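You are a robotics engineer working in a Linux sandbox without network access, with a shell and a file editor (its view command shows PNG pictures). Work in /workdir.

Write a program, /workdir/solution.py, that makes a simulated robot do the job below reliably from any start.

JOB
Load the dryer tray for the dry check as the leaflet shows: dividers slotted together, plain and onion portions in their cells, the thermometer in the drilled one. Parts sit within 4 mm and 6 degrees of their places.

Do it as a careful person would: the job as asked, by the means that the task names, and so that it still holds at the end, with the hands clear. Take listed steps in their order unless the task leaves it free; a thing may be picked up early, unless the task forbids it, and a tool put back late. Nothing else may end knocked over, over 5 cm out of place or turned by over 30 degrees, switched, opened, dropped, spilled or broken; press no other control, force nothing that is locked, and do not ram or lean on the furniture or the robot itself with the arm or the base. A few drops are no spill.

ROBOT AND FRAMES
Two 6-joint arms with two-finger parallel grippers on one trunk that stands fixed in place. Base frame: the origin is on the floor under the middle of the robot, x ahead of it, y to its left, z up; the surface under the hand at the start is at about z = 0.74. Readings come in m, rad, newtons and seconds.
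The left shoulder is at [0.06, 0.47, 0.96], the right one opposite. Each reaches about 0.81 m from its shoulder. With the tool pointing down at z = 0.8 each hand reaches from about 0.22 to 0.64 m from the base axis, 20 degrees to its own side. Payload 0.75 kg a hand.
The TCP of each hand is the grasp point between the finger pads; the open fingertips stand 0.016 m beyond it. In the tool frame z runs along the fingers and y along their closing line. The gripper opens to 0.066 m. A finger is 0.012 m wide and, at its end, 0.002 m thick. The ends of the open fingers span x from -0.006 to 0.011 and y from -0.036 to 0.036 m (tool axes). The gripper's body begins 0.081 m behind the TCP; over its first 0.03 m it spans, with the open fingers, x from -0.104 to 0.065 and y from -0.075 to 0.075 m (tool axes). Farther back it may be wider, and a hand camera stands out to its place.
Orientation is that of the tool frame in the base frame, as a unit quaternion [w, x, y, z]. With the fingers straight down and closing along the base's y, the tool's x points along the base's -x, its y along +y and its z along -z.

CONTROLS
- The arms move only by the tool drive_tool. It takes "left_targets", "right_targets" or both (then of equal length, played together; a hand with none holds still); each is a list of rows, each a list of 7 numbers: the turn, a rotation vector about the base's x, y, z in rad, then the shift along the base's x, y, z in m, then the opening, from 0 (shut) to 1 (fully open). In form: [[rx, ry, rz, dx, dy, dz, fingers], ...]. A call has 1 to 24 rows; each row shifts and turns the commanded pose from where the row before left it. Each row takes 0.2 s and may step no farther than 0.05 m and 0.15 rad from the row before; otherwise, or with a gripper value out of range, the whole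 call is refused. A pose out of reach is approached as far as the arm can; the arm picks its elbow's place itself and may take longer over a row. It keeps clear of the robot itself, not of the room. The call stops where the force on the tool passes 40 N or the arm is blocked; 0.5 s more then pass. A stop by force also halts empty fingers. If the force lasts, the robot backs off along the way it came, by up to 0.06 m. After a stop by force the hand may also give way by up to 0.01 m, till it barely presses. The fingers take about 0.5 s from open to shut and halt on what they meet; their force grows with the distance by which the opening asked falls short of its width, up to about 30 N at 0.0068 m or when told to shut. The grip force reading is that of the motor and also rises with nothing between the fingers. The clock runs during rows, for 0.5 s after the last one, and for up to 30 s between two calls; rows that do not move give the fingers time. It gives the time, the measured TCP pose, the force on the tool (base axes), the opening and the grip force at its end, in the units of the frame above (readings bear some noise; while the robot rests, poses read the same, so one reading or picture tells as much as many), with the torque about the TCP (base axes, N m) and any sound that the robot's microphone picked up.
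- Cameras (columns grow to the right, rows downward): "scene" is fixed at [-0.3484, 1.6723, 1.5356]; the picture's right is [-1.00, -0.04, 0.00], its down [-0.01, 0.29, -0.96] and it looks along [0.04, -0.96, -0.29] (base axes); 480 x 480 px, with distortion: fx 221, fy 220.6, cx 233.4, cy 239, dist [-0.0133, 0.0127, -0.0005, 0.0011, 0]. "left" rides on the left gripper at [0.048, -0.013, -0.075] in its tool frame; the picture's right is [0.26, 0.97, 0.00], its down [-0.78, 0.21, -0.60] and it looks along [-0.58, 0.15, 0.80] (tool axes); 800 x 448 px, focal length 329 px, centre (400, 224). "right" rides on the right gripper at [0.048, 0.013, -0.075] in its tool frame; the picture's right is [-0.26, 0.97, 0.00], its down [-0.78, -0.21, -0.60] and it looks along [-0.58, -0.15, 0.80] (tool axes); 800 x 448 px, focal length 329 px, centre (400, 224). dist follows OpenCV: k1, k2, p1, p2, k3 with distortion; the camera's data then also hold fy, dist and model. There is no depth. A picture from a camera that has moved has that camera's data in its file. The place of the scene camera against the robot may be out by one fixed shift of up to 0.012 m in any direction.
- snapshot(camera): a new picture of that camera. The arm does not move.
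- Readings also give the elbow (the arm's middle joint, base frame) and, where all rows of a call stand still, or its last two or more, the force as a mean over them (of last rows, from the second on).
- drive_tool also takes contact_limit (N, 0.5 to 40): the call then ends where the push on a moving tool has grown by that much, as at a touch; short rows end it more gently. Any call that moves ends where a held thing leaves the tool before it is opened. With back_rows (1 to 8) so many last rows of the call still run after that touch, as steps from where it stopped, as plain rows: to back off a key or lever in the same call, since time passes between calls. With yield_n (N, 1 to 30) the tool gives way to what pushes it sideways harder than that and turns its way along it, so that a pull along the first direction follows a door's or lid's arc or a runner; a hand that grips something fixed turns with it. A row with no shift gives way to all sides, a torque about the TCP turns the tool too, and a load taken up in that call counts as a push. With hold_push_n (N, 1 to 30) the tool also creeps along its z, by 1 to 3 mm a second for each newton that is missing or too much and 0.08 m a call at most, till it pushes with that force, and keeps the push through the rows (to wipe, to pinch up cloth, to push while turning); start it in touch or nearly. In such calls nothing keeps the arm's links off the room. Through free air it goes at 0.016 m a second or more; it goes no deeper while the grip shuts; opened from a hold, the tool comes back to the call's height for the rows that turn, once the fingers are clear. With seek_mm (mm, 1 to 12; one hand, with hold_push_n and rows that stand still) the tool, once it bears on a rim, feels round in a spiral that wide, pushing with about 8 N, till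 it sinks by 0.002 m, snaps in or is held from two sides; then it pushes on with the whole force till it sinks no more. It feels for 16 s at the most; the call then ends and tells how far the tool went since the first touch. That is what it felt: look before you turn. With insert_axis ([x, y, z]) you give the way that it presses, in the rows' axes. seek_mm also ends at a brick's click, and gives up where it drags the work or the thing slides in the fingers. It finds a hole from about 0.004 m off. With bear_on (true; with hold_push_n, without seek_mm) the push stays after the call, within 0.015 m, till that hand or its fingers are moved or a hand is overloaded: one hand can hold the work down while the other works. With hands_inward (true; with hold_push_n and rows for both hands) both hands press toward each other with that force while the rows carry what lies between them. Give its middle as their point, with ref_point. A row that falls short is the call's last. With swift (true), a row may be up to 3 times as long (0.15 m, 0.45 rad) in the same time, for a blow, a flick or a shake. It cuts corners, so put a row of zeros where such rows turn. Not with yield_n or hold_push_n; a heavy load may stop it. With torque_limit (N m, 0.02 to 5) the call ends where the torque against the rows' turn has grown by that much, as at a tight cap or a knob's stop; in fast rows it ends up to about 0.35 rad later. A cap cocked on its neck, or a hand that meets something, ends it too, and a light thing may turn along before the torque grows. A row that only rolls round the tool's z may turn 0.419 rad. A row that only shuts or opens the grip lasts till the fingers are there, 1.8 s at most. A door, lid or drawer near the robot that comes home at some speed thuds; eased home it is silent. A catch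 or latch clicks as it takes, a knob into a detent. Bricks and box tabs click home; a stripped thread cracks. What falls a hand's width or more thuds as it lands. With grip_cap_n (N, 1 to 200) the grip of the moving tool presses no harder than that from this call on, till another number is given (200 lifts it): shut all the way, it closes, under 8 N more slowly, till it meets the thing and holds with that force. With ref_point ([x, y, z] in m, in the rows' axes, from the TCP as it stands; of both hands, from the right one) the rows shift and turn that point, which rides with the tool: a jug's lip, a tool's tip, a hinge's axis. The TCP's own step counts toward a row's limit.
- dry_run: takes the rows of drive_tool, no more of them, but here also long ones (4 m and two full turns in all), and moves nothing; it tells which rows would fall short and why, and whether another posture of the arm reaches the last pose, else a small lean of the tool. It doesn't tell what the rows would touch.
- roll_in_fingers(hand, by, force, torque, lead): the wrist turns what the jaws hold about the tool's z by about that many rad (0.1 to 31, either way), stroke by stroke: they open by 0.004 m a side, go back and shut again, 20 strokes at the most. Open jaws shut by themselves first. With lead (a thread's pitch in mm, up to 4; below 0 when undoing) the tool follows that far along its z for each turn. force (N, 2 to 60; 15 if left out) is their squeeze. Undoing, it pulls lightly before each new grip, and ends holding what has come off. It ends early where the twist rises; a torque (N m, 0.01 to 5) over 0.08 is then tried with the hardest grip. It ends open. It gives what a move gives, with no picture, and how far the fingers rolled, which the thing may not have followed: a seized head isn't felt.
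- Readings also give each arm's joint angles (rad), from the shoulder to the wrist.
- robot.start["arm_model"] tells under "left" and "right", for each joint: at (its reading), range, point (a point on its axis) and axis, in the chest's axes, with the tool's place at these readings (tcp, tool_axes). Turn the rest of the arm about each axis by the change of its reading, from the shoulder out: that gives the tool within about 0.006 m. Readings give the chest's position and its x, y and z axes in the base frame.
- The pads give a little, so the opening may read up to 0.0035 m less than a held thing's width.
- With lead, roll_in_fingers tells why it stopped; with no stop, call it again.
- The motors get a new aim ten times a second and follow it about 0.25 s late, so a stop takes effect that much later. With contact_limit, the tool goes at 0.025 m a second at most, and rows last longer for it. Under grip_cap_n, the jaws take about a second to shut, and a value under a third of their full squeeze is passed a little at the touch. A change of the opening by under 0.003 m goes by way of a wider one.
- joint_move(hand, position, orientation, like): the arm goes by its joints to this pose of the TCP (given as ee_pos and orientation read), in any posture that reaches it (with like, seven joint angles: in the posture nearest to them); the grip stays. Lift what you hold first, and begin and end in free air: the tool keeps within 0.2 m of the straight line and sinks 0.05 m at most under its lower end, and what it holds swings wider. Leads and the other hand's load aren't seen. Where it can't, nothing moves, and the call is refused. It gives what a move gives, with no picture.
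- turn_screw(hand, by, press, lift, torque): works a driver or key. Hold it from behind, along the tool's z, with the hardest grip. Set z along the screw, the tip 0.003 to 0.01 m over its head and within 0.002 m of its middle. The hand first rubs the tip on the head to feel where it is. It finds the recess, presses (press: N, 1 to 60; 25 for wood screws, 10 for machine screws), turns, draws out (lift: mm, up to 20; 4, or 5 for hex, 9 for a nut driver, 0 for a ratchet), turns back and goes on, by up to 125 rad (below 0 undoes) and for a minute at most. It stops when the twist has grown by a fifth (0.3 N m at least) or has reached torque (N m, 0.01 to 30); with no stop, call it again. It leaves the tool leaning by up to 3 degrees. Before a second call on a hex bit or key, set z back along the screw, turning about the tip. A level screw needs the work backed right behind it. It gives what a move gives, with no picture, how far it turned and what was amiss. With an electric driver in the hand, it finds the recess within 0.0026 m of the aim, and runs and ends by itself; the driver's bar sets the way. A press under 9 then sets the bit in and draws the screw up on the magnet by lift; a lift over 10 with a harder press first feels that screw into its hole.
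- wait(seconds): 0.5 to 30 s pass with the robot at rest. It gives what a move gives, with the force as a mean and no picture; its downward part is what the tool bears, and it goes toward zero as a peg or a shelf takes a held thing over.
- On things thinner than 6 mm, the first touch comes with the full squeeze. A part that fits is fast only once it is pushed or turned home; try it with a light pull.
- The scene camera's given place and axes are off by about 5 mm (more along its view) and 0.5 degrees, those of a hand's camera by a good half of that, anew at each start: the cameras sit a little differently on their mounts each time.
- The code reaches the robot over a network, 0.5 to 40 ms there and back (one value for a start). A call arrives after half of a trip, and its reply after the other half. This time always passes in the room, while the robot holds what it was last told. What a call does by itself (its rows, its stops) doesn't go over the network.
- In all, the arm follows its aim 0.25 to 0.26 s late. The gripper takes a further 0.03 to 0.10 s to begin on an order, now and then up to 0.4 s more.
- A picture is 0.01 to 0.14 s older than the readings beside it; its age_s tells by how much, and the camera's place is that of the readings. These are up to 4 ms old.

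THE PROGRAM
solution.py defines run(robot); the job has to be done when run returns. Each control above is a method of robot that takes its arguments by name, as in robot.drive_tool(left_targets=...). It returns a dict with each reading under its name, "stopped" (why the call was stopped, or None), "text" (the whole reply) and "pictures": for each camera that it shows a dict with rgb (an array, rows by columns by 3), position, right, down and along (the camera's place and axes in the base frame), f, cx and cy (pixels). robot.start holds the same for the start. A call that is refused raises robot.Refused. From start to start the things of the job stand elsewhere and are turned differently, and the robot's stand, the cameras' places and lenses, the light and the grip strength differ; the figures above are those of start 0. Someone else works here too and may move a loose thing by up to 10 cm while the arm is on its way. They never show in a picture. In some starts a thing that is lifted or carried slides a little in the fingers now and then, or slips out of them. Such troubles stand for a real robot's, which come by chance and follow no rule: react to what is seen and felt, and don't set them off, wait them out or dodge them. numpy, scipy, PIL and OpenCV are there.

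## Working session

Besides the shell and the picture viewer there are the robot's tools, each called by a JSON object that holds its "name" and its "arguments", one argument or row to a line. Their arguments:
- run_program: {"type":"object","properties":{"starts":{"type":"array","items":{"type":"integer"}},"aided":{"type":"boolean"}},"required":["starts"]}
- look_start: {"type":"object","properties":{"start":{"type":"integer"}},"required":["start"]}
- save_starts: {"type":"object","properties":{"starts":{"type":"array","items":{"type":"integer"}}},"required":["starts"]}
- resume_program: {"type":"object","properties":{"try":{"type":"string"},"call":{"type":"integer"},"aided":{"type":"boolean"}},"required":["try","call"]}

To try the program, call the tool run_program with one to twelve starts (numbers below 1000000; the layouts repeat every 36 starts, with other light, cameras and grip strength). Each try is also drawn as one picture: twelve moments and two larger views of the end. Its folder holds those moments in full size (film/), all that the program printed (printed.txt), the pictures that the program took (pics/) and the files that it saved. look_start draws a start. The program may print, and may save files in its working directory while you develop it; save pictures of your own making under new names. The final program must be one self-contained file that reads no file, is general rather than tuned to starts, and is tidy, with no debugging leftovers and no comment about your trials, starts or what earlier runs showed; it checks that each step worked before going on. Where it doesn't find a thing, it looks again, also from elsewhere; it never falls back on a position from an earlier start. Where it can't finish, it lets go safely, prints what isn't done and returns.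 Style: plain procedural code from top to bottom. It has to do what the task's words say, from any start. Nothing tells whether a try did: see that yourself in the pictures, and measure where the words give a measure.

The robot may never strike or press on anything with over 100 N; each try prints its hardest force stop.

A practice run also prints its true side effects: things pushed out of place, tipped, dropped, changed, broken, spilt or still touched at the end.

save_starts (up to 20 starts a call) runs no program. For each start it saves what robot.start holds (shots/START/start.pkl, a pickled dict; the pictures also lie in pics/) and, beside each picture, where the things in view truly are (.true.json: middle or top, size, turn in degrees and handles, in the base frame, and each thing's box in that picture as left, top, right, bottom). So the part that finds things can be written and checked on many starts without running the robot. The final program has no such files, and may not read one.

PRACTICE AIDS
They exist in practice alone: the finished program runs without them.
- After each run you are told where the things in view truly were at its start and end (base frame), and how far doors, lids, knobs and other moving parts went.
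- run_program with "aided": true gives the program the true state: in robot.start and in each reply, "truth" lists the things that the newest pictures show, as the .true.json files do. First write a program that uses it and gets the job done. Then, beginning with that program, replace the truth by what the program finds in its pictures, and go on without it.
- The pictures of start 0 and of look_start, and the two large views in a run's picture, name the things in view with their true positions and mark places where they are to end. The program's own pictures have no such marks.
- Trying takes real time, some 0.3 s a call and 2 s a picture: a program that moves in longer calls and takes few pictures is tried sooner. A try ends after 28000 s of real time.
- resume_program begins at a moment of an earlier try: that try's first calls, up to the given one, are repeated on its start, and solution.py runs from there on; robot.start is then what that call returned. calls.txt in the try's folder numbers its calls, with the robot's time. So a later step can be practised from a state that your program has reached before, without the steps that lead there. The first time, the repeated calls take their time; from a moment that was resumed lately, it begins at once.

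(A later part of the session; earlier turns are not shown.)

{"name": "run_program", "arguments": {
  "starts": [5],
  "aided": true
}}

```text
start 5: the program ran to its end; ended at 246 s after 243 calls; force stops 0; side effects: none; picture: runs/005_start5/film.png
truly, at the start (base frame, m): dryer tray middle [0.529, 0.02, 0.758], turned -90.0 degrees; long divider middle [0.38, 0.02, 0.756], turned -90.0 degrees; cross divider middle [0.281, 0.155, 0.756], turned 92.0 degrees; cross divider middle [0.297, -0.095, 0.756], turned -90.0 degrees; cross divider middle [0.338, 0.135, 0.756], turned -90.0 degrees; cross divider middle [0.338, -0.095, 0.756], turned -90.0 degrees; plain beef portion middle [0.303, 0.317, 0.759], turned 98.0 degrees; plain beef portion middle [0.323, 0.453, 0.759], turned 17.0 degrees; plain beef portion middle [0.481, 0.335, 0.759], turned -2.0 degrees; plain beef portion middle [0.515, 0.504, 0.756], turned 64.0 degrees; onion beef portion middle [0.336, -0.295, 0.759], turned 3.0 degrees; onion beef portion middle [0.311, -0.412, 0.759], turned -138.0 degrees; onion beef portion middle [0.446, -0.372, 0.759], turned 7.0 degrees; onion beef portion middle [0.469, -0.468, 0.751], turned 171.0 degrees; onion beef portion middle [0.576, -0.295, 0.759], turned 3.0 degrees; drilled onion portion middle [0.576, -0.385, 0.759], turned -2.0 degrees
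truly, at the end (base frame, m): dryer tray middle [0.529, 0.02, 0.758], turned -90.0 degrees; long divider middle [0.38, 0.02, 0.756], turned -90.0 degrees; cross divider middle [0.281, 0.155, 0.756], turned 92.0 degrees; cross divider middle [0.297, -0.095, 0.756], turned -90.0 degrees; cross divider middle [0.338, 0.135, 0.756], turned -90.0 degrees; cross divider middle [0.338, -0.095, 0.756], turned -90.0 degrees; plain beef portion middle [0.303, 0.317, 0.759], turned 98.0 degrees; plain beef portion middle [0.323, 0.453, 0.759], turned 17.0 degrees; plain beef portion middle [0.481, 0.335, 0.759], turned -2.0 degrees; plain beef portion middle [0.515, 0.504, 0.756], turned 64.0 degrees; onion beef portion middle [0.336, -0.295, 0.759], turned 3.0 degrees; onion beef portion middle [0.311, -0.412, 0.759], turned -138.0 degrees; onion beef portion middle [0.446, -0.372, 0.759], turned 7.0 degrees; onion beef portion middle [0.469, -0.468, 0.751], turned 171.0 degrees; onion beef portion middle [0.576, -0.295, 0.759], turned 3.0 degrees; drilled onion portion middle [0.576, -0.385, 0.759], turned -2.0 degrees
etched; short by 0.004 m and 0.017 rad)']
rand left [0.616 0.415 0.877] err [-5.2  5.   1. ] [-0.3   0.12  0.31] None F [-21.8, 3.0, -0.8] 0.0663 []
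rand left [0.39  0.087 0.911] err [-1.6  9.9  2.5] [-0.13  1.72  0.84] None F [-12.7, 11.4, -1.2] 0.0663 []
rand left [0.499 0.407 0.943] err [-3.6  1.4  3.8] [-0.81  1.92  0.8 ] None F [-17.3, 0.8, -3.9] 0.0663 []
rand left [0.417 0.248 0.947] err [-0.2  4.1 -6. ] [-0.58  2.39  0.4 ] None F [10.4, -6.5, -0.4] 0.0663 []
rand left [0.423 0.466 0.862] err [ 0.6 -0.3  8.7] [-1.14 -0.17  0.21] None F [3.1, -0.4, 7.6] 0.0663 []
rand left [0.515 0.429 0.879] err [-5.   4.6  2.3] [-1.19  0.21  0.83] None F [-17.1, 1.6, 0.1] 0.0663 []
rand left [0.463 0.494 0.905] err [-1.   1.9 -8.6] [-1.38  2.83  1.17] None F [17.7, 0.9, -0.9] 0.0663 []
rand left [0.549 0.207 0.854] err [-4.7  5.9  0.4] [-0.61 -0.21  0.6 ] None F [-20.2, 13.0, -1.2] 0.0663 []
rand left [0.313 0.157 0.858] err [ 1.1  6.3 -5.2] [0.55 0.47 0.77] None F [9.2, -13.4, -3.9] 0.0663 []
rand left [0.395 0.485 0.936] err [-4.8  1.2  2.4] [-1.43  0.87  0.8 ] None F [-11.6, -1.8, -1.8] 0.0663 []
rand left [0.586 0.241 0.928] err [-2.4  4.4  0.2] [-0.43 -0.14  0.57] None F [-22.9, 10.5, -4.5] 0.0663 []
rand left [0.503 0.462 0.884] err [ -1.8   2.4 -10. ] [-1.41  2.87  1.35] None F [17.5, -3.0, -2.5] 0.0663 []
rand left [0.587 0.46  0.917] err [-3.4  2.8  0.3] [-0.68 -0.06  0.2 ] None F [-24.7, 2.0, -3.7] 0.0663 []
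rand left [0.429 0.455 0.864] err [-1.2  3.2 -4.5] [-0.92  2.72  1.15] None F [15.6, -1.3, -3.2] 0.0663 []
rand left [0.546 0.202 0.906] err [-2.8  7.6 -0.1] [-1.    0.82  0.31] None F [-17.4, 11.0, -2.0] 0.0663 []
rand left [0.362 0.351 0.948] err [ 1.5  2.2 -1.8] [-0.25  0.63 -0.  ] None F [11.1, -5.6, 0.3] 0.0663 []
rand left [0.524 0.506 0.882] err [-3.7  2.1  3.6] [-1.36  1.57  0.91] None F [-16.9, -3.0, -1.0] 0.0663 []
rand left [0.504 0.322 0.946] err [ -3.5   6.9 -16.5] [-0.15  2.23  0.59] None F [2.2, 0.3, -5.6] 0.0663 []
rand left [0.366 0.2   0.856] err [2.6 5.3 6. ] [-1.75  0.27  0.9 ] None F [2.5, -1.9, 5.8] 0.0663 []
rand left [0.492 0.459 0.941] err [-1.4  3.4  1.4] [-1.07  1.39  1.2 ] None F [-16.2, 1.6, -2.6] 0.0663 []
rand left [0.277 0.235 0.937] err [ 2.8  7.5 -1.2] [-0.11  2.09  0.92] None F [10.1, -10.9, 0.0] 0.0663 []
rand left [0.439 0.383 0.921] err [-3.6  3.4  5.1] [-0.53 -0.12  0.07] None F [-12.9, 3.0, -1.8] 0.0663 []
rand left [0.38  0.136 0.87 ] err [-0.8  8.7  4.6] [-0.01 -0.51  0.5 ] None F [-11.1, 12.7, 0.1] 0.0663 []
```

```bash
cd /workdir; ls runs/005_start5; head -20 runs/005_start5/printed.txt; cat > kin.py <<'E'
import numpy as np
from scipy.spatial.transform import Rotation as Rot
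J=[0,1,3,4,5,6]
def arm(start,h):
    m=start['arm_model'][h]; c=np.array(start['chest position'])
    ax=np.array(m['axis'])[J]; ax/=np.linalg.norm(ax,axis=1)[:,None]
    return dict(at=np.array(m['at'])[J],pt=np.array(m['point'])[J]+c,ax=ax,tcp=np.array(m['tcp'])+c,R=Rot.from_matrix(np.array(m['tool_axes']).T).as_matrix(),lim=np.array(m['range'])[J])
def fk(a,q,jac=False):
    R=np.eye(3);t=np.zeros(3);axs=[];pts=[]
    for i in range(6):
        w=R@a['ax'][i];p=R@a['pt'][i]+t
        axs.append(w);pts.append(p)
        Ri=Rot.from_rotvec(w*(q[i]-a['at'][i])).as_matrix()
        R=Ri@R;t=Ri@(t-p)+p
    P=R@a['tcp']+t;Rt=R@a['R']
    if not jac: return P,Rt
    Jm=np.array([np.r_[np.cross(w,P-p),w] for w,p in zip(axs,pts)]).T
    return P,Rt,Jm
def ik(a,P,R,q):
    q=np.array(q,float)
    for _ in range(50):
        p,r,Jm=fk(a,q,True)
        e=np.r_[P-p,Rot.from_matrix(R@r.T).as_rotvec()]
        if np.abs(e).max()<1e-7:break
        q+=np.linalg.solve(Jm.T@Jm+1e-6*np.eye(6),Jm.T@e)
    return q
E
python3 - <<'E'
import pickle,numpy as np
from kin import *
np.set_printoptions(precision=2,suppress=True,linewidth=200)
L=pickle.load(open('runs/005_start5/log.pkl','rb'))
a=arm(L[0]['r'],'left')
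for e in L[1:]:
    if e['kind']=='snap':continue
    r=e['r'];qm=np.array(r['left_joint angles'])[J]
    q=r['left_orientation'];Rm=Rot.from_quat([*q[1:],q[0]]).as_matrix()
    p,R,Jm=fk(a,qm,True)
    qc=ik(a,e['p'],e['R'],qm)
    tau=Jm.T@np.r_[r['left_force'],r['left_ft_torque']]
    print(e['tag'],'cmd',e['p']*1000,'meas',np.array(r['left_ee_pos'])*1000,'fkerr',(p-r['left_ee_pos'])*1000,'dq',(qm-qc)*1000,'tau',tau)
E
```

```text
calls.txt
film
film.png
log.pkl
pics
printed.txt
solution.py
/workdir/runs/005_start5 True
 left [0.5  0.2  0.86] err [-3.4  0.3  2.7] [0.   0.34 0.23] None F [-16.3, 9.9, 0.3] 0.0663 []
rand left [0.423 0.372 0.854] err [-5.7 -0.6 -3.8] [ 0.16  1.04 -0.  ] None F [14.6, -2.2, -4.9] 0.0663 []
rand left [0.543 0.324 0.904] err [-4.2  2.4  1.6] [-0.38  1.93  0.81] None F [-20.1, 9.1, -1.6] 0.0663 []
rand left [0.369 0.457 0.923] err [ 0.3 -1.7 -0.1] [-0.95  1.33 -0.65] None F [14.3, 0.0, 0.1] 0.0663 []
rand left [0.405 0.234 0.853] err [-6.7  5.2  4.3] [-0.49  0.46  0.2 ] None F [-11.6, 6.4, 0.8] 0.0663 []
rand left [0.451 0.356 0.95 ] err [ -6.2  -0.5 -11.5] [-0.66  1.98  0.06] None F [-0.4, 0.1, -8.4] 0.0663 []
rand left [0.46  0.384 0.864] err [-0.9  0.4  7.1] [-1.02  0.47  0.05] None F [1.8, -1.0, 6.6] 0.0663 []
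rand left [0.563 0.249 0.943] err [-3.   4.   2.2] [-0.24  1.09 -0.36] None F [-20.2, 9.1, -3.7] 0.0663 []
rand left [0.436 0.351 0.889] err [-2.1  1.6 -5. ] [-0.45  1.65 -0.49] None F [14.7, -5.6, -2.2] 0.0663 []
rand left [0.425 0.082 0.929] err [-2.1  3.4  4.2] [0.13 1.57 0.65] None F [-15.1, 15.3, -3.9] 0.0663 []
rand left [0.349 0.287 0.895] err [-1.5 -1.1  1.5] [-0.01  2.68 -0.06] None F [11.3, -10.0, -1.7] 0.0663 []
rand left [0.373 0.301 0.859] err [-0.3  0.9  9.1] [-0.99 -0.46 -0.59] None F [1.5, -2.4, 6.3] 0.0663 []
rand left [0.491 0.107 0.887] err [-3.7  7.9  2.6] [ 0.44 -0.38 -0.33] None F [-16.2, 11.9, -1.6] 0.0663 []
rand left [0.568 0.218 0.9  ] err [-5.9  1.5  1. ] [-0.   -0.13 -0.15] None F [-23.7, 12.0, -3.3] 0.0663 []
rand left [0.488 0.491 0.926] err [-0.3  0.  -7.2] [-0.78  1.42 -0.12] None F [18.3, 0.8, -0.8] 0.0663 []
rand left [0.507 0.234 0.921] err [-2.5  3.6  3.4] [-0.84  0.32 -0.28] None F [-15.2, 9.7, -2.4] 0.0663 []
rand left [0.631 0.486 0.851] err [-4.6 -1.8  1.3] [-0.36 -0.21 -0.2 ] None F [-31.2, 0.8, -1.6] 0.0663 []
rand left [0.478 0.079 0.939] err [-0.4  6.2  0.6] [-0.8   1.04  1.12] None F [-10.6, 11.1, -1.2] 0.0663 ['left hand out of reach, approached as far as the arm can: row 12 (row 12: the arm is stretched; short by 0.004 m and 0.017 rad)']
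rand left [0.616 0.415 0.877] err [-5.2  5.   1. ] [-0.3   0.12  0.31] None F [-21.8, 3.0, -0.8] 0.0663 []
 cmd [500. 200. 860.] meas [496.6 200.3 862.7] fkerr [0.07 0.06 0.06] dq [  1.83 -10.06   8.58   2.61   7.31   5.91] tau [ 0.08  2.01  5.9  -0.04  4.11 -0.01]
 cmd [500. 200. 860.] meas [497.9 199.8 862.2] fkerr [-0.04 -0.17  0.43] dq [ 1.83 -7.06  3.58  2.61  6.31  3.91] tau [ 0.05  1.41  4.75 -0.08  3.43  0.01]
 cmd [500. 200. 860.] meas [498.4 199.7 862.3] fkerr [ 0.11 -0.92  0.9 ] dq [ 1.83 -7.06  1.58  4.61  4.31  3.91] tau [0.54 0.59 3.59 0.13 2.85 0.02]
ax0 cmd [501.5 200.  860. ] meas [498.8 200.  862. ] fkerr [ 0.08 -0.24  0.17] dq [ 1.35 -9.66  9.97  4.61  0.52  4.43] tau [0.69 1.44 4.69 0.15 3.34 0.02]
ax0 cmd [503. 200. 860.] meas [499.8 200.6 861.1] fkerr [ 0.13 -0.27  0.37] dq [  0.86 -11.29  15.42   4.62  -3.3    3.93] tau [ 0.2   1.67  5.72 -0.01  3.93  0.01]
ax0 cmd [504.5 200.  860. ] meas [501.5 200.9 861.3] fkerr [ 0.07 -0.36  0.56] dq [  0.36 -13.96  18.95   4.62  -7.16   1.43] tau [0.75 1.95 6.18 0.23 4.12 0.  ]
ax0 cmd [506. 200. 860.] meas [502.4 201.  861.5] fkerr [-0.06 -0.32  0.46] dq [  0.85 -16.66  23.55   4.62  -9.06   2.92] tau [0.86 1.79 5.92 0.24 3.87 0.  ]
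ax0 cmd [507.5 200.  860. ] meas [504.2 201.4 860.8] fkerr [ 0.19 -0.75  0.09] dq [  0.33 -14.4   23.23   4.62 -12.01   1.4 ] tau [0.72 2.02 6.14 0.17 3.97 0.02]
ax0 cmd [509. 200. 860.] meas [505.3 201.5 861. ] fkerr [-0.47  0.1  -0.3 ] dq [ -0.19 -17.17  28.99   4.62 -11.99   2.88] tau [-0.14  2.14  6.28 -0.14  4.02  0.01]
ax0 cmd [510.5 200.  860. ] meas [507.3 201.6 860.2] fkerr [-0.1  -0.21 -0.25] dq [ -0.72 -13.99  25.82   4.62 -13.01   0.35] tau [0.26 2.31 6.23 0.03 3.97 0.04]
ax0 cmd [512. 200. 860.] meas [508.5 201.1 861.2] fkerr [-0.41 -0.24  0.28] dq [  0.75 -16.84  25.74   4.63 -10.08   1.81] tau [0.27 1.92 6.2  0.05 4.12 0.02]
ax0 cmd [513.5 200.  860. ] meas [510.  201.6 861. ] fkerr [ 0.04 -0.08  0.43] dq [ -0.8  -16.73  25.75   4.63 -10.19   2.26] tau [0.29 2.53 6.74 0.03 4.31 0.03]
ax0 cmd [515. 200. 860.] meas [511.9 201.7 860.5] fkerr [-0.35  0.15  0.07] dq [ -1.35 -15.67  26.84   4.63 -11.35   1.71] tau [0.46 2.25 6.19 0.14 4.   0.05]
ax0 cmd [513.5 200.  860. ] meas [512.1 201.7 860.5] fkerr [-0.05 -0.15  0.64] dq [ -2.8  -10.73  15.75   4.63  -7.19   0.26] tau [ 0.19  0.38  2.96 -0.01  2.3   0.  ]
ax0 cmd [512. 200. 860.] meas [512.1 201.7 860.2] fkerr [-0.38  0.04  0.37] dq [-4.25 -5.84  8.74  4.63 -4.08 -1.19] tau [-0.47 -2.86 -3.29 -0.23 -1.29 -0.04]
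ax0 cmd [510.5 200.  860. ] meas [509.8 202.7 857.1] fkerr [-0.6  -0.68  0.05] dq [-3.72 -0.99 11.82  4.62 -6.01 -2.65] tau [-0.27 -2.35 -3.87 -0.17 -1.99 -0.04]
ax0 cmd [509. 200. 860.] meas [508.  202.3 854.8] fkerr [-0.25 -0.63  0.36] dq [-3.19  3.83  9.99  4.62 -6.99 -4.12] tau [-0.09 -1.58 -3.63 -0.14 -2.15 -0.11]
ax0 cmd [507.5 200.  860. ] meas [507.1 202.2 853.7] fkerr [ 0.24 -0.28  0.61] dq [-4.67  8.6   4.23  4.62 -5.01 -3.6 ] tau [ 0.28 -1.88 -4.03  0.01 -2.33 -0.08]
ax0 cmd [506. 200. 860.] meas [504.1 202.7 850.7] fkerr [ 0.15  0.45 -0.05] dq [-5.15 13.34  8.55  4.62 -4.06 -4.08] tau [-0.3  -1.94 -4.98 -0.19 -3.09 -0.05]
ax0 cmd [504.5 200.  860. ] meas [502.2 203.4 847.5] fkerr [-0.38  0.01 -0.21] dq [-4.64 18.04 11.95  4.62 -7.16 -5.57] tau [-0.46 -1.52 -5.27 -0.25 -3.48 -0.06]
ax0 cmd [503. 200. 860.] meas [500.1 204.3 845.2] fkerr [ 0.31 -0.04 -0.14] dq [-6.14 22.71 11.42  4.62 -7.3  -7.07] tau [-0.22 -0.42 -5.36 -0.15 -4.02 -0.06]
ax0 cmd [501.5 200.  860. ] meas [497.9 203.4 843.4] fkerr [ 0.32 -0.22  0.74] dq [-3.65 25.34  9.97  4.61 -6.48 -4.57] tau [-0.5  -1.08 -6.18 -0.3  -4.39 -0.09]
ax0 cmd [500. 200. 860.] meas [496.2 204.5 842.7] fkerr [ 0.21 -0.22  0.46] dq [-5.17 25.94 12.58  4.61 -6.69 -6.09] tau [-0.36 -0.99 -6.21 -0.23 -4.44 -0.09]
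ax0 cmd [498.5 200.  860. ] meas [494.7 203.4 843.5] fkerr [-0.27  0.29  0.29] dq [-3.69 25.5  11.27  4.61 -3.94 -4.61] tau [-0.13 -0.19 -5.77 -0.15 -4.42 -0.1 ]
ax0 cmd [497. 200. 860.] meas [493.2 203.5 843.2] fkerr [-0.36 -0.02 -0.37] dq [-3.22 27.03 12.02  4.61 -6.23 -4.14] tau [ 0.02 -0.56 -6.07 -0.07 -4.47 -0.06]
ax0 cmd [495.5 200.  860. ] meas [491.4 203.6 843.3] fkerr [-0.11 -0.36  0.38] dq [-2.76 25.54 11.84  4.61 -5.55 -3.67] tau [-0.32 -0.87 -6.15 -0.22 -4.4  -0.06]
ax0 cmd [494. 200. 860.] meas [489.9 203.5 844.1] fkerr [ 0.1  -0.06  0.66] dq [-3.3  23.01 12.73  4.61 -5.91 -3.21] tau [-0.33 -0.65 -6.2  -0.19 -4.51 -0.07]
ax0 cmd [492.5 200.  860. ] meas [488.5 203.6 843.3] fkerr [-0.48 -0.12 -0.51] dq [-2.86 26.45 13.68  4.6  -7.3  -3.77] tau [-0.09 -0.65 -6.03 -0.09 -4.34 -0.05]
ax0 cmd [491. 200. 860.] meas [487.4 203.4 843.5] fkerr [-0.15 -0.63  0.94] dq [-2.42 24.86 10.69  4.6  -6.72 -3.32] tau [-0.46 -0.44 -5.99 -0.24 -4.39 -0.07]
ax0 cmd [489.5 200.  860. ] meas [485.5 203.6 843.5] fkerr [-0.22  0.4  -0.55] dq [-3.99 26.25 13.76  4.6  -7.17 -2.89] tau [-0.4  -0.61 -6.19 -0.22 -4.45 -0.1 ]
ax0 cmd [488. 200. 860.] meas [483.8 203.7 843.8] fkerr [ 0.34 -0.17  0.02] dq [-3.56 25.6  11.89  4.6  -6.66 -2.47] tau [-0.19 -0.84 -6.39 -0.12 -4.5  -0.05]
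ax0 cmd [486.5 200.  860. ] meas [483.4 203.7 844.3] fkerr [ 0.4   0.04 -0.02] dq [-5.15 27.93  6.08  4.6  -3.18 -4.05] tau [-0.07 -0.52 -5.71 -0.09 -4.08 -0.03]
ax0 cmd [485. 200. 860.] meas [482.2 203.8 843.5] fkerr [-0.01  0.37  0.33] dq [-5.74 28.23  7.33  4.59 -3.73 -4.64] tau [-0.13 -0.73 -5.99 -0.14 -4.22 -0.07]
ax0 cmd [486.5 200.  860. ] meas [482.1 203.8 843.7] fkerr [0.09 0.37 0.13] dq [-4.15 23.93 15.08  4.6  -7.18 -3.05] tau [-0.17  0.67 -3.34 -0.08 -2.96 -0.04]
ax0 cmd [488. 200. 860.] meas [481.9 203.9 843.9] fkerr [0.05 0.42 0.44] dq [-2.56 18.6  22.89  4.6  -8.66 -1.47] tau [-0.32  3.52  2.62 -0.14  0.32  0.01]
ax0 cmd [489.5 200.  860. ] meas [483.  203.3 845.8] fkerr [0.15 0.26 0.45] dq [-0.99 14.25 23.76  4.6  -8.17  0.11] tau [ 0.31  2.88  3.19  0.03  1.05 -0.06]
ax0 cmd [491. 200. 860.] meas [484.1 202.5 847.3] fkerr [0.21 0.33 0.31] dq [  0.58   9.86  26.69   4.6  -10.72   1.68] tau [ 0.01  3.7   3.9  -0.06  1.26 -0.02]
ax0 cmd [492.5 200.  860. ] meas [486.1 202.3 849.5] fkerr [0.   0.   0.03] dq [  1.14   5.45  27.68   4.6  -12.3    3.23] tau [0.1  3.02 4.32 0.01 1.93 0.01]
ax0 cmd [494. 200. 860.] meas [487.7 202.4 851.3] fkerr [0.11 0.02 0.17] dq [  0.7    1.01  28.73   4.61 -11.91   3.79] tau [0.5  3.18 4.63 0.23 2.09 0.08]
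ax0 cmd [495.5 200.  860. ] meas [489.3 201.9 852.7] fkerr [-0.34 -0.19  0.15] dq [  2.24  -3.46  31.84   4.61 -14.55   3.33] tau [0.46 2.7  4.37 0.17 2.13 0.05]
ax0 cmd [497. 200. 860.] meas [491.6 202.  856. ] fkerr [0.64 0.06 0.48] dq [ -0.22  -7.97  27.02   4.61 -11.23   2.86] tau [-0.18  2.14  5.07 -0.05  2.93  0.02]
ax0 cmd [498.5 200.  860. ] meas [493.5 201.4 858.1] fkerr [ 0.21 -0.25  0.34] dq [  1.31 -12.5   28.27   4.61 -12.94   2.39] tau [0.5  1.8  5.54 0.18 3.49 0.06]
ax0 cmd [500. 200. 860.] meas [494.8 201.9 859.2] fkerr [ 0.13 -0.91  0.65] dq [  1.83 -17.06  31.58   4.61 -14.69   2.91] tau [0.22 2.07 5.94 0.05 3.69 0.01]
ax1 cmd [500.  201.5 860. ] meas [495.7 202.5 859.5] fkerr [ 0.05  0.39 -0.17] dq [  0.31 -13.27  26.48   4.61 -11.39   3.39] tau [-0.14  1.48  4.2  -0.05  2.61  0.05]
ax1 cmd [500. 203. 860.] meas [496.1 203.3 859.4] fkerr [ 0.18  0.46 -0.07] dq [  0.8  -10.49  21.43   4.61  -9.12   3.88] tau [ 0.52 -0.21  1.05  0.18  0.93  0.01]
ax1 cmd [500.  204.5 860. ] meas [497.1 204.6 859.4] fkerr [-0.02  0.47 -0.07] dq [ 0.3  -7.73 16.42  4.62 -6.86  3.38] tau [ 0.59 -0.97 -0.8   0.2  -0.13  0.02]
ax1 cmd [500. 206. 860.] meas [497.7 205.8 859.1] fkerr [0.08 0.05 0.23] dq [ 0.8  -5.   11.45  4.62 -5.63  1.88] tau [ 0.42 -1.98 -3.16  0.17 -1.48  0.04]
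ax1 cmd [500.  207.5 860. ] meas [497.2 207.6 858. ] fkerr [ 0.06  0.34 -0.07] dq [ 0.31 -2.28 11.52  4.62 -3.41  2.39] tau [-0.12 -1.53 -2.49 -0.04 -1.19  0.05]
ax1 cmd [500. 209. 860.] meas [497.5 209.4 856.9] fkerr [-0.42 -0.17 -0.09] dq [ 0.83  0.41 10.63  4.62 -3.22  1.91] tau [ 0.33 -2.4  -4.09  0.12 -2.04  0.03]
ax1 cmd [500.  210.5 860. ] meas [497.6 209.9 856.6] fkerr [0.35 0.   0.21] dq [ 1.35  3.08  5.78  4.62 -3.04  4.44] tau [ 0.36 -1.6  -3.65  0.14 -2.02  0.05]
ax1 cmd [500. 212. 860.] meas [497.2 211.9 855. ] fkerr [ 0.02  0.2  -0.15] dq [ 0.89  5.73  7.98  4.62 -2.89  2.97] tau [ 0.04 -2.06 -4.38  0.01 -2.43  0.03]
ax1 cmd [500.  213.5 860. ] meas [496.8 213.8 853.3] fkerr [ 0.13 -0.35  0.16] dq [ 1.43  8.36  8.21  4.62 -3.76  2.51] tau [ 0.37 -1.63 -4.31  0.08 -2.54 -0.01]
ax1 cmd [500. 215. 860.] meas [497.5 215.4 852.3] fkerr [-0.1   0.12  0.04] dq [-0.03 10.97  7.49  4.63 -4.64  1.06] tau [ 0.03 -1.53 -4.68 -0.04 -2.88 -0.01]
ax1 cmd [500.  213.5 860. ] meas [497.2 215.7 851.9] fkerr [ 0.03 -0.08  0.67] dq [-2.57  7.36 13.21  4.62 -6.76 -1.49] tau [-0.11 -1.09 -3.66 -0.05 -2.3   0.02]
ax1 cmd [500. 212. 860.] meas [496.6 215.1 852. ] fkerr [ 0.12 -0.35  0.57] dq [-3.11  4.73 17.98  4.62 -8.89 -4.03] tau [-0.36 -0.65 -1.55 -0.22 -0.9  -0.1 ]
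ax1 cmd [500.  210.5 860. ] meas [496.1 213.9 852.3] fkerr [ 0.1  -0.02  0.27] dq [ -3.65   2.08  22.78   4.62 -11.04  -4.56] tau [-0.35  1.6   3.36 -0.21  1.83 -0.05]
ax1 cmd [500. 209. 860.] meas [495.8 212.9 852.3] fkerr [-0.11  0.1   0.27] dq [ -4.17  -0.59  27.63   4.62 -13.22  -3.09] tau [-0.26  2.34  3.86 -0.17  1.82 -0.06]
ax1 cmd [500.  207.5 860. ] meas [496.1 211.8 854. ] fkerr [ 0.15  0.29 -0.04] dq [ -5.69  -3.28  27.52   4.62 -12.41  -4.61] tau [-0.45  2.57  4.68 -0.27  2.42 -0.07]
ax1 cmd [500. 206. 860.] meas [496.3 210.  855.2] fkerr [0.24 0.74 0.16] dq [ -6.2   -6.    27.45   4.62 -11.63  -5.12] tau [-0.23  2.35  4.82 -0.15  2.63 -0.05]
ax1 cmd [500.  204.5 860. ] meas [496.6 208.8 856.7] fkerr [-0.47 -0.18  0.06] dq [-4.7  -8.73 27.42  4.62 -9.86 -5.62] tau [-0.39  2.11  5.23 -0.22  3.08 -0.03]
ax1 cmd [500. 203. 860.] meas [497.  206.7 858.6] fkerr [0.18 0.7  0.12] dq [ -6.2  -11.49  25.43   4.61  -9.12  -5.12] tau [-0.7   2.18  5.7  -0.3   3.42 -0.02]
ax1 cmd [500.  201.5 860. ] meas [497.4 205.3 859.9] fkerr [-0.15 -0.33 -0.  ] dq [ -4.69 -13.27  24.48   4.61  -9.39  -5.61] tau [-0.09  1.94  4.91 -0.12  2.96 -0.05]
ax1 cmd [500. 200. 860.] meas [497.  203.3 860.5] fkerr [-0.29  0.2  -0.32] dq [ -4.17 -16.06  28.58   4.61 -11.69  -4.09] tau [-0.07  1.92  5.76 -0.03  3.62 -0.05]
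ax1 cmd [500.  198.5 860. ] meas [496.5 201.7 860.8] fkerr [0.37 0.51 0.51] dq [ -4.64 -18.89  29.73   4.61 -12.01  -3.56] tau [-0.3   2.15  6.22 -0.2   3.91 -0.04]
ax1 cmd [500. 197. 860.] meas [497.6 200.8 861.2] fkerr [ 0.18 -0.36  0.6 ] dq [ -5.11 -17.73  25.91   4.61 -11.36  -6.03] tau [-0.03  2.    5.98 -0.01  3.77 -0.01]
ax1 cmd [500.  195.5 860. ] meas [497.2 199.1 860.3] fkerr [ 0.29 -0.29  0.81] dq [ -4.56 -17.6   28.14   4.61 -13.72  -4.48] tau [-0.3   2.28  6.45 -0.14  4.06 -0.02]
ax1 cmd [500. 194. 860.] meas [496.9 198.  860.4] fkerr [-0.47  0.25 -0.32] dq [ -5.01 -18.48  33.42   4.61 -14.11  -5.94] tau [-0.29  1.66  6.16 -0.15  4.07 -0.04]
ax1 cmd [500.  192.5 860. ] meas [497.4 195.9 860.2] fkerr [-0.37 -0.45  0.42] dq [ -3.46 -16.4   27.75   4.61 -12.52  -4.38] tau [-0.29  2.67  6.67 -0.18  4.09 -0.05]
ax1 cmd [500. 191. 860.] meas [497.3 194.  860.5] fkerr [0.38 0.44 0.51] dq [ -4.89 -17.33  28.12   4.6  -13.95  -3.81] tau [ 0.09  2.22  6.14  0.    3.85 -0.03]
ax1 cmd [500.  189.5 860. ] meas [497.4 192.9 861.1] fkerr [0.14 0.4  0.29] dq [ -5.32 -18.29  28.53   4.6  -12.41  -4.24] tau [ 0.01  1.59  6.07 -0.05  4.12 -0.06]
ax1 cmd [500. 188. 860.] meas [497.7 191.1 861.4] fkerr [-0.    0.26  0.43] dq [ -4.74 -18.27  27.     4.6  -11.89  -3.66] tau [-0.06  2.33  6.32 -0.1   3.99 -0.05]
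ax1 cmd [500.  186.5 860. ] meas [497.4 190.5 861. ] fkerr [-0.43  0.1  -0.68] dq [ -5.15 -17.28  30.51   4.6  -12.4   -6.08] tau [-0.17  2.09  6.19 -0.14  4.1  -0.07]
ax1 cmd [500. 185. 860.] meas [497.  188.4 860.8] fkerr [ 0.08 -0.34  0.47] dq [ -3.56 -18.31  29.08   4.6  -12.93  -4.48] tau [-0.35  2.35  6.33 -0.15  4.   -0.04]
ax1 cmd [500.  186.5 860. ] meas [497.1 188.3 860.9] fkerr [-0.02 -0.24  0.37] dq [ -1.15 -15.28  23.51   4.6  -10.4   -2.08] tau [ 0.22  0.38  2.87  0.07  2.14 -0.02]
ax1 cmd [500. 188. 860.] meas [497.3 188.5 860.8] fkerr [ 0.26  0.48 -0.05] dq [ -0.74 -11.27  18.     4.6   -7.89   0.34] tau [ 0.6  -1.4  -0.7   0.23  0.16  0.01]
ax1 cmd [500.  189.5 860. ] meas [497.9 190.  860.6] fkerr [ 0.22 -0.14  0.15] dq [-0.32 -8.29 12.53  4.6  -5.41  2.76] tau [-0.01 -2.68 -3.08  0.04 -1.13  0.03]
ax1 cmd [500. 191. 860.] meas [497.7 190.7 859.1] fkerr [0.41 0.4  0.23] dq [ 0.11 -5.33 12.12  4.6  -6.95  3.19] tau [-0.05 -2.24 -3.55  0.03 -1.74  0.06]
ax1 cmd [500.  192.5 860. ] meas [497. 193. 857.] fkerr [0.69 0.21 0.35] dq [-0.46 -2.4  13.75  4.61 -7.52  2.62] tau [ 0.66 -2.15 -4.01  0.32 -2.15  0.03]
ax1 cmd [500. 194. 860.] meas [497.4 194.4 856.1] fkerr [0.17 0.1  0.11] dq [-0.01  0.52 12.42  4.61 -7.11  3.06] tau [ 0.1  -2.22 -4.16  0.07 -2.25  0.04]
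< truncated lines 108-144 >
...[-0.04 -0.54 -0.13] dq [ -0.17  -2.96  20.08   6.6  -14.29   2.94] tau [-0.21 -1.69 -3.14 -0.03 -1.96  0.04]
ax2 cmd [500. 200. 842.] meas [495.6 202.  835. ] fkerr [-0.57 -0.28 -0.57] dq [ -0.17   1.24  25.08   6.6  -14.49   2.93] tau [ 0.66  0.5  -0.27  0.24 -0.64  0.01]
ax2 cmd [500. 200. 845.] meas [494.7 202.6 834.8] fkerr [ 0.02 -0.69  0.19] dq [ -0.17   5.36  26.2    6.61 -16.73   2.93] tau [ 0.07  1.29  0.51  0.02 -0.36  0.02]
ax2 cmd [500. 200. 848.] meas [493.5 203.4 835.4] fkerr [-0.32 -0.56 -0.38] dq [ -0.17   9.42  29.43   6.61 -15.02   2.93] tau [-0.01  2.96  3.02  0.02  0.92  0.02]
ax2 cmd [500. 200. 851.] meas [493.  203.8 836. ] fkerr [-1.08 -0.19 -0.66] dq [ -0.17  13.4   31.79   6.61 -13.37   2.92] tau [ 0.1   3.44  3.07 -0.    0.77  0.01]
ax2 cmd [500. 200. 854.] meas [492.1 204.4 836.5] fkerr [-0.28 -0.73  0.43] dq [ -0.17  15.32  33.27   6.61 -15.76   2.92] tau [0.09 3.87 3.47 0.02 0.9  0.01]
ax2 cmd [500. 200. 857.] meas [491.6 204.6 837.6] fkerr [-0.24 -0.65  0.47] dq [ -0.17  19.16  32.86   6.61 -14.2    2.92] tau [-0.63  3.81  2.64 -0.18  0.24  0.04]
ax2 cmd [500. 200. 860.] meas [492.5 204.  840.9] fkerr [-0.51 -0.44 -0.04] dq [-0.17 22.94 26.58  6.61 -9.69  2.91] tau [-0.03  4.54  3.14 -0.06  0.33 -0.02]
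rand cmd [422.62 372.35 854.1 ] meas [416.9 371.8 850.3] fkerr [-0.12 -0.3   0.12] dq [ 4.17  1.96 12.68 -0.13  2.11  3.97] tau [-0.52  0.43 -4.28  0.24 -2.66 -0.06]
randw cmd [422.62 372.35 854.1 ] meas [415.7 373.  850.1] fkerr [-0.1   0.57 -0.38] dq [-1.83  0.96 17.68  1.87  2.11  1.97] tau [-0.44  0.27 -4.23  0.28 -2.54 -0.03]
rand cmd [542.72 324.18 904.36] meas [538.5 326.6 906. ] fkerr [ 0.09 -0.49  0.48] dq [ -8.26   2.82 -12.61  20.22  36.04  -5.4 ] tau [-1.55  2.    6.06  0.11  4.35  0.05]
randw cmd [542.72 324.18 904.36] meas [538.9 326.5 906.2] fkerr [-0.55 -0.95 -0.65] dq [ -6.26   4.82 -12.61  18.22  36.04  -7.4 ] tau [-1.03  1.42  5.14  0.23  3.84  0.04]
rand cmd [369.12 456.82 922.97] meas [369.4 455.1 922.9] fkerr [ 0.14  0.12 -0.19] dq [ -5.05  17.99 -17.43  15.47  26.9  -19.11] tau [-0.09 -0.31 -4.58  0.33 -2.54 -0.07]
randw cmd [369.12 456.82 922.97] meas [368.5 455.5 922.8] fkerr [0.27 0.31 0.11] dq [ -7.05  13.99 -13.43  15.47  24.9  -16.11] tau [-0.07  0.39 -3.2   0.18 -2.46 -0.05]
rand cmd [405.21 233.68 852.83] meas [398.5 238.9 857.1] fkerr [ 0.08 -0.01  0.31] dq [ -8.88 -29.44  29.72  16.1    4.78 -14.12] tau [ 0.51  1.34  5.03 -0.12  2.9   0.07]
randw cmd [405.21 233.68 852.83] meas [399.6 237.  856.5] fkerr [-0.08  0.01  0.64] dq [ -5.88 -25.44  24.72  16.1    2.78 -13.12] tau [ 0.36  0.79  4.42 -0.18  2.7   0.02]
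rand cmd [451.04 355.6  949.72] meas [444.8 355.1 938.2] fkerr [-0.12 -0.49 -0.2 ] dq [-3.32 11.8  21.67 24.53 -7.64 -8.49] tau [-0.01  3.17  2.12  0.46 -0.31  0.05]
randw cmd [451.04 355.6  949.72] meas [445.5 355.6 939.8] fkerr [0.17 0.13 0.55] dq [-5.32  9.8  16.67 21.53 -2.64 -9.49] tau [ 0.16  2.79  1.95  0.52 -0.33  0.03]
rand cmd [459.78 384.14 863.51] meas [458.9 384.5 870.6] fkerr [-0.12  0.27  0.03] dq [-11.15 -14.06  -8.16  28.53  23.84 -27.42] tau [ 0.27 -2.62 -2.19 -0.15 -0.19 -0.05]
randw cmd [459.78 384.14 863.51] meas [458.5 384.9 869.7] fkerr [ 0.46 -0.13  0.09] dq [-12.15 -12.06  -8.16  30.53  21.84 -29.42] tau [ 0.34 -1.87 -1.83 -0.06 -0.25  0.01]
rand cmd [562.64 249.05 943.4 ] meas [559.6 253.  945.6] fkerr [ 0.17 -0.44  0.47] dq [ -8.87  -6.73   2.75  13.57  18.08 -14.51] tau [-0.13  2.18  5.77 -0.33  4.32 -0.05]
randw cmd [562.64 249.05 943.4 ] meas [560.9 252.  945.7] fkerr [ 0.17 -0.2   0.31] dq [ -8.87   1.27 -11.25  14.57  25.08 -12.51] tau [-0.28  2.49  6.19 -0.4   4.55 -0.04]
rand cmd [436.32 351.24 889.16] meas [434.2 352.8 884.2] fkerr [-0.4   0.3   0.28] dq [-10.97   9.26  -0.01  24.69   6.02 -34.71] tau [ 0.27 -0.09 -4.75 -0.37 -2.8   0.05]
randw cmd [436.32 351.24 889.16] meas [433.2 353.5 884.1] fkerr [-0.04  0.17  0.19] dq [-10.97   7.26   3.99  22.69   4.02 -33.71] tau [ 0.23  0.43 -4.08 -0.32 -2.54  0.03]
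rand cmd [425.28  81.66 928.71] meas [423.2  85.1 932.9] fkerr [ 0.05  0.07 -0.49] dq [-8.7  -1.4  -9.13 17.07 32.18  6.45] tau [ 0.21  2.5   6.13 -0.41  4.15  0.01]
randw cmd [425.28  81.66 928.71] meas [423.1  83.3 933.1] fkerr [0.42 0.13 0.45] dq [ -6.7    1.6  -18.13  17.07  35.18   1.45] tau [ 0.3   1.94  5.45 -0.2   3.76  0.06]
rand cmd [349.12 287.17 895.03] meas [347.6 286.1 896.5] fkerr [-0.23  0.11  0.15] dq [-12.19  13.07 -29.77  45.28  45.3  -47.47] tau [ 0.72 -0.31 -4.89 -0.09 -2.93  0.07]
randw cmd [349.12 287.17 895.03] meas [345.9 288.6 896. ] fkerr [-0.18 -0.46 -0.18] dq [-12.19   9.07 -20.77  42.28  43.3  -46.47] tau [ 0.41  0.83 -2.44  0.03 -1.92  0.07]
rand cmd [372.83 300.95 859.08] meas [372.5 301.8 868.2] fkerr [ 0.   -0.36 -0.13] dq [ -7.02 -30.5    5.53  17.05   4.81 -28.97] tau [ 0.4  -2.25 -2.4   0.13 -0.45  0.08]
randw cmd [372.83 300.95 859.08] meas [372.3 302.1 867.3] fkerr [-0.05 -0.39  0.31] dq [ -7.02 -30.5    7.53  16.05   2.81 -25.97] tau [ 0.   -2.18 -1.96 -0.03 -0.14  0.04]
rand cmd [491.04 106.59 886.51] meas [487.3 114.5 889.1] fkerr [-0.12 -0.08  0.2 ] dq [ -3.45 -34.28  51.59  -9.79 -17.37 -10.16] tau [ 0.72  2.14  5.75 -0.25  3.85 -0.09]
randw cmd [491.04 106.59 886.51] meas [488.5 112.8 889.7] fkerr [ 0.16 -0.22  0.67] dq [ -3.45 -29.28  39.59  -6.79 -14.37  -3.16] tau [ 0.11  2.34  5.99 -0.41  3.94 -0.06]
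rand cmd [568.41 218.35 899.99] meas [562.5 219.8 901. ] fkerr [-0.38 -0.22 -0.3 ] dq [  3.   -34.06  60.76  -0.08 -28.8    1.38] tau [-0.08  3.18  6.99  0.03  5.09 -0.  ]
randw cmd [568.41 218.35 899.99] meas [563.  220.1 901.1] fkerr [-0.13 -0.46  0.  ] dq [  3.   -32.06  55.76  -2.08 -26.8    1.38] tau [ 0.37  2.69  6.23  0.19  4.62 -0.03]
rand cmd [488.3  490.98 925.77] meas [488.  491.  918.6] fkerr [0.22 0.01 0.54] dq [ -6.47  21.76  -9.68  15.14  11.51 -12.72] tau [ 0.08 -0.13 -5.22 -0.04 -3.37 -0.04]
randw cmd [488.3  490.98 925.77] meas [487.1 492.4 919. ] fkerr [ 0.02 -0.17  0.01] dq [ -9.47  18.76  -4.68  15.14   9.51 -15.72] tau [ 0.29 -0.28 -4.83  0.14 -3.03  0.04]
rand cmd [507.26 234.11 921.11] meas [504.8 237.7 924.5] fkerr [-0.13 -0.14  0.13] dq [ -9.69 -21.97  21.54  18.27  -8.76 -17.33] tau [-0.65  1.65  5.39  0.59  3.36 -0.06]
randw cmd [507.26 234.11 921.11] meas [505.6 236.7 924. ] fkerr [-0.32 -0.28 -0.46] dq [ -7.69 -15.97  15.54  16.27  -6.76 -15.33] tau [-1.61  1.27  5.17  0.25  3.43  0.03]
rand cmd [630.8  485.66 851.47] meas [626.2 483.9 852.8] fkerr [0.3  0.33 0.97] dq [  0.47 -46.21  81.34   6.81 -42.56   3.83] tau [-0.9   3.93  7.11  0.16  5.89  0.06]
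randw cmd [630.8  485.66 851.47] meas [626.4 484.  852.9] fkerr [-0.11  0.24 -0.26] dq [  0.47 -44.21  81.34   6.81 -42.56   3.83] tau [-0.6   3.12  5.87  0.14  4.94  0.05]
rand cmd [478.29  79.36 938.99] meas [477.9  85.6 939.6] fkerr [ 0.08  0.57 -0.14] dq [-16.08 -46.85  87.1   26.11 -34.17  17.59] tau [-0.58  0.84  2.06 -0.23  2.89  0.04]
randw cmd [478.29  79.36 938.99] meas [477.   84.8 938.4] fkerr [-0.37 -0.56  0.49] dq [ -12.09 -415.91  834.57   53.04 -405.23   94.67] tau [-0.54  0.86  1.76 -0.14  2.38  0.1 ]
rand cmd [615.9  415.28 876.61] meas [610.7 420.3 877.6] fkerr [-0.1  -0.09  0.46] dq [-10.39 -24.13  39.07   7.39 -13.89  -6.69] tau [-0.56  2.58  6.52 -0.23  4.72 -0.03]
randw cmd [615.9  415.28 876.61] meas [611.6 420.6 877.7] fkerr [-0.18  0.08 -0.08] dq [-11.39 -22.13  37.07   7.39 -15.89  -6.69] tau [-0.02  1.77  5.51 -0.09  4.16 -0.07]
rand cmd [389.65  87.49 911.44] meas [388.1  97.4 913.9] fkerr [0.13 0.18 0.16] dq [-21.54 -18.07  20.76  24.63  20.09 -11.36] tau [ 1.    1.23  5.23 -0.26  3.25 -0.06]
randw cmd [389.65  87.49 911.44] meas [388.2  96.2 914.3] fkerr [-0.16 -0.29  0.1 ] dq [-19.54 -16.07  16.76  26.63  20.09 -13.36] tau [ 0.32  1.18  5.17 -0.45  3.2  -0.03]
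rand cmd [499.1  407.2  942.91] meas [495.5 408.6 946.7] fkerr [0.18 0.14 0.42] dq [ -9.8    4.17 -17.83  12.7   45.04  11.39] tau [ 0.59  1.72  5.62 -0.29  3.16  0.06]
randw cmd [499.1  407.2  942.91] meas [496.4 409.6 947. ] fkerr [-0.   -0.02  0.1 ] dq [-11.8    6.17 -20.83  12.7   46.04   9.39] tau [ 0.85  1.    4.65 -0.08  2.74  0.09]
rand cmd [417.22 248.18 946.61] meas [417.  252.3 940.6] fkerr [-0.26 -0.06 -0.24] dq [-22.83  15.94  -5.    37.35  15.88 -31.03] tau [ 0.09 -0.25 -3.76 -0.11 -2.61 -0.01]
randw cmd [417.22 248.18 946.61] meas [416.5 251.9 940.7] fkerr [ 0.15 -0.03  0.59] dq [-19.83  13.94  -5.    32.35  15.88 -25.03] tau [-0.33 -0.25 -3.27 -0.22 -2.26 -0.  ]
rand cmd [423.22 465.68 862.46] meas [423.8 465.4 871.2] fkerr [ 0.47 -0.57  0.45] dq [ -8.44 -17.28 -10.72  22.63  26.15 -15.  ] tau [ 0.23 -2.73 -2.78  0.22 -0.35 -0.06]
randw cmd [423.22 465.68 862.46] meas [423.5 466.7 870.6] fkerr [-0.08 -0.05 -0.14] dq [-14.44 -15.28  -8.72  24.63  26.15 -16.  ] tau [ 0.23 -1.71 -1.53  0.14 -0.03 -0.02]
rand cmd [515.07 428.8  878.84] meas [510.1 433.4 881.1] fkerr [-0.13  0.11  0.01] dq [-18.57 -17.32  21.68  22.01   0.36 -14.3 ] tau [-0.1   1.07  5.28 -0.16  3.18 -0.02]
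randw cmd [515.07 428.8  878.84] meas [511.2 433.2 880.8] fkerr [-0.04 -0.23  0.85] dq [-17.57 -14.32  14.69  22.01   4.36 -10.3 ] tau [-0.2   0.9   3.73 -0.13  2.12 -0.01]
rand cmd [462.73 493.82 905.26] meas [461.7 495.7 896.7] fkerr [-0.16 -0.44  0.32] dq [-14.66  39.68 -28.76  24.65  40.34  -7.36] tau [-0.   -0.51 -5.38  0.08 -3.3   0.08]
randw cmd [462.73 493.82 905.26] meas [460.9 496.1 896.7] fkerr [ 0.13 -0.07  0.33] dq [-16.66  37.68 -25.76  24.65  38.34 -10.36] tau [ 0.38 -0.04 -4.74  0.21 -3.05  0.04]
rand cmd [548.59 207.2  854.31] meas [543.9 213.1 854.7] fkerr [-0.3   0.03  0.22] dq [ -6.71 -38.31  69.25   4.95 -38.34  10.56] tau [-1.04  2.91  6.7   0.35  4.51 -0.  ]
randw cmd [548.59 207.2  854.31] meas [544.5 212.8 854.9] fkerr [ 0.05  0.19 -0.08] dq [ -6.71 -35.31  64.25   2.95 -37.34  10.56] tau [-0.69  1.48  4.04  0.24  2.89  0.01]
rand cmd [313.14 157.44 857.86] meas [314.2 163.7 852.7] fkerr [-0.22 -0.05  0.08] dq [-10.95   4.58  13.09   0.27  -5.39   2.88] tau [ 0.61  0.07 -4.84 -0.33 -2.96 -0.07]
randw cmd [313.14 157.44 857.86] meas [313.1 164.4 852.2] fkerr [-0.46 -0.14  0.09] dq [-9.95  2.58 18.09  2.27 -7.39  2.88] tau [ 0.63  0.08 -4.42 -0.23 -2.65 -0.04]
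rand cmd [395.19 484.69 936.48] meas [390.4 485.9 938.9] fkerr [ 0.13 -0.18  0.58] dq [-18.85  -8.46   1.99  20.95  27.07  -5.76] tau [ 0.38  0.66  4.12 -0.54  2.12 -0.02]
randw cmd [395.19 484.69 936.48] meas [390.9 487.3 939.4] fkerr [-0.23 -0.17  0.3 ] dq [-23.85  -6.46  -1.01  21.95  31.07  -8.76] tau [ 0.75  0.48  3.77 -0.29  1.92  0.  ]
rand cmd [585.62 240.83 927.57] meas [583.2 245.2 927.8] fkerr [-0.35  0.62  0.2 ] dq [ -7.76 -23.91  41.84   4.97 -21.74   2.74] tau [-0.34  3.14  7.11 -0.21  4.87 -0.02]
randw cmd [585.62 240.83 927.57] meas [583.4 245.1 927.8] fkerr [-0.18  0.57 -0.26] dq [ -7.76 -21.91  39.84   4.97 -21.74   4.74] tau [ 0.01  1.97  5.46 -0.19  3.99 -0.05]
rand cmd [502.92 461.72 884.43] meas [501.1 464.1 874.4] fkerr [0.31 0.17 0.02] dq [-18.3   34.54 -26.47  42.9   30.63 -25.41] tau [ 1.16 -0.21 -5.18 -0.12 -3.29  0.02]
randw cmd [502.92 461.72 884.43] meas [500.5 464.6 874. ] fkerr [ 0.46 -0.27  0.44] dq [-18.3   31.54 -21.47  41.9   25.63 -27.41] tau [ 1.4   0.54 -4.15  0.18 -2.86  0.08]
rand cmd [587.35 459.5  916.79] meas [583.9 462.3 917.1] fkerr [-0.16 -0.08  0.46] dq [ -8.89 -18.82  29.65  11.87 -12.89  -3.95] tau [-0.77  2.8   6.57  0.26  4.66 -0.04]
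randw cmd [587.35 459.5  916.79] meas [584.9 462.9 917.3] fkerr [0.11 0.25 0.23] dq [-10.89 -13.82  20.65  11.87  -9.89  -3.95] tau [-0.71  1.94  5.56  0.21  4.14 -0.01]
rand cmd [428.92 455.49 864.12] meas [427.7 458.7 859.6] fkerr [-0.25 -0.36 -0.06] dq [-17.62  29.67 -27.15  26.01  42.33 -18.26] tau [ 0.33 -0.15 -4.88 -0.17 -2.9  -0.04]
randw cmd [428.92 455.49 864.12] meas [426.9 458.7 859.7] fkerr [-0.33  0.43  0.37] dq [-19.62  25.67 -23.15  26.01  41.33 -18.26] tau [ 0.32  0.23 -4.26 -0.07 -2.63 -0.02]
rand cmd [545.76 201.82 906.14] meas [543.  209.4 906. ] fkerr [-0.04 -0.25 -0.12] dq [-17.25 -21.55  36.98  24.51 -13.53 -15.53] tau [-0.81  2.04  5.8   0.1   3.96  0.06]
randw cmd [545.76 201.82 906.14] meas [544.  208.6 906.6] fkerr [-0.01 -0.02  0.39] dq [-17.25 -18.55  27.98  24.51  -8.53 -14.53] tau [-0.37  2.    5.83  0.25  3.95 -0.  ]
rand cmd [362.14 350.52 948.19] meas [363.6 352.7 946.4] fkerr [-0.32  0.02 -0.36] dq [-15.71   7.57  -2.24  16.51  -0.37 -24.43] tau [ 0.37 -0.18 -3.98 -0.03 -2.35  0.03]
randw cmd [362.14 350.52 948.19] meas [361.9 353.8 946.1] fkerr [0.26 0.18 0.63] dq [-17.71   0.57   2.76  16.51  -0.37 -24.43] tau [ 0.51  0.05 -3.9   0.07 -2.41  0.08]
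rand cmd [523.74 506.37 881.97] meas [520.  508.5 885.6] fkerr [ 0.19 -0.43  0.46] dq [-12.69   1.82 -15.36  16.61  43.35   3.79] tau [ 0.64  1.55  5.48 -0.12  3.23  0.06]
randw cmd [523.74 506.37 881.97] meas [520.8 508.6 885.3] fkerr [ 0.13 -0.45  0.75] dq [-12.69   4.82 -20.36  16.61  46.35   0.79] tau [1.09 1.29 4.98 0.04 2.93 0.06]
rand cmd [504.5  321.56 946.24] meas [501.  328.5 929.7] fkerr [0.37 0.19 0.37] dq [-18.91  22.1   21.23  14.78  -4.75 -13.05] tau [-0.38  2.81  1.38 -0.25 -0.04  0.01]
randw cmd [504.5  321.56 946.24] meas [501.3 327.9 930.5] fkerr [-0.16  0.08 -0.  ] dq [-16.91  21.1   21.23  13.78  -4.75 -10.05] tau [-0.6   2.23 -0.05 -0.2  -0.82 -0.01]
rand cmd [366.48 199.69 856.29] meas [369.1 205.  862.3] fkerr [-0.03 -0.2   0.59] dq [-25.29 -27.81  13.89  29.94 -11.79 -23.36] tau [-0.24 -2.38 -2.39 -0.27 -0.35  0.1 ]
randw cmd [366.48 199.69 856.29] meas [368.5 204.9 861.3] fkerr [-0.24 -0.19  0.42] dq [-22.29 -25.81  15.89  25.94 -12.79 -23.36] tau [ 0.11 -2.31 -2.16 -0.13 -0.26  0.07]
rand cmd [492.09 458.56 941.26] meas [490.7 462.  942.7] fkerr [-0.41 -0.25 -0.17] dq [-15.86   8.94 -18.53  20.34  32.91  -6.24] tau [-0.58  1.13  4.96  0.13  2.91  0.04]
randw cmd [492.09 458.56 941.26] meas [491.6 462.8 942.9] fkerr [-0.   -0.27  0.29] dq [-17.86  11.94 -25.53  20.34  35.91 -10.24] tau [0.15 0.79 4.13 0.28 2.54 0.02]
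rand cmd [276.59 234.86 936.89] meas [279.4 242.4 935.7] fkerr [ 0.3  -0.13  0.21] dq [-39.61   3.69  -2.6   30.94  17.15 -38.19] tau [ 0.08  0.   -4.48 -0.1  -2.6  -0.01]
randw cmd [276.59 234.86 936.89] meas [278.1 241.5 935.5] fkerr [-0.28  0.1  -0.01] dq [-32.61   1.69   1.4   28.94  15.15 -33.19] tau [-0.26 -0.25 -4.08 -0.29 -2.26  0.  ]
rand cmd [439.13 382.72 921.09] meas [435.5 386.1 926.2] fkerr [ 0.39 -0.01 -0.1 ] dq [-10.36 -20.98  10.38   8.27   6.5  -12.95] tau [ 0.04  1.22  4.9  -0.14  2.74 -0.09]
randw cmd [439.13 382.72 921.09] meas [437.  386.8 926.3] fkerr [ 0.22 -0.56  0.58] dq [-12.36 -19.98   6.38  10.27   6.5  -11.95] tau [ 0.43  0.93  4.32  0.02  2.39 -0.07]
rand cmd [379.5  136.22 869.72] meas [378.7 144.9 874.3] fkerr [-0.47 -0.36  0.07] dq [ -7.29 -31.56  37.75  -6.32 -11.59   8.36] tau [-0.41  1.18  5.18  0.43  3.11  0.01]
randw cmd [379.5  136.22 869.72] meas [378.7 143.5 874. ] fkerr [0.05 0.18 0.01] dq [ -5.29 -27.56  32.75 -10.32  -9.59  10.36] tau [-0.44  1.55  5.1   0.4   2.85 -0.02]
```

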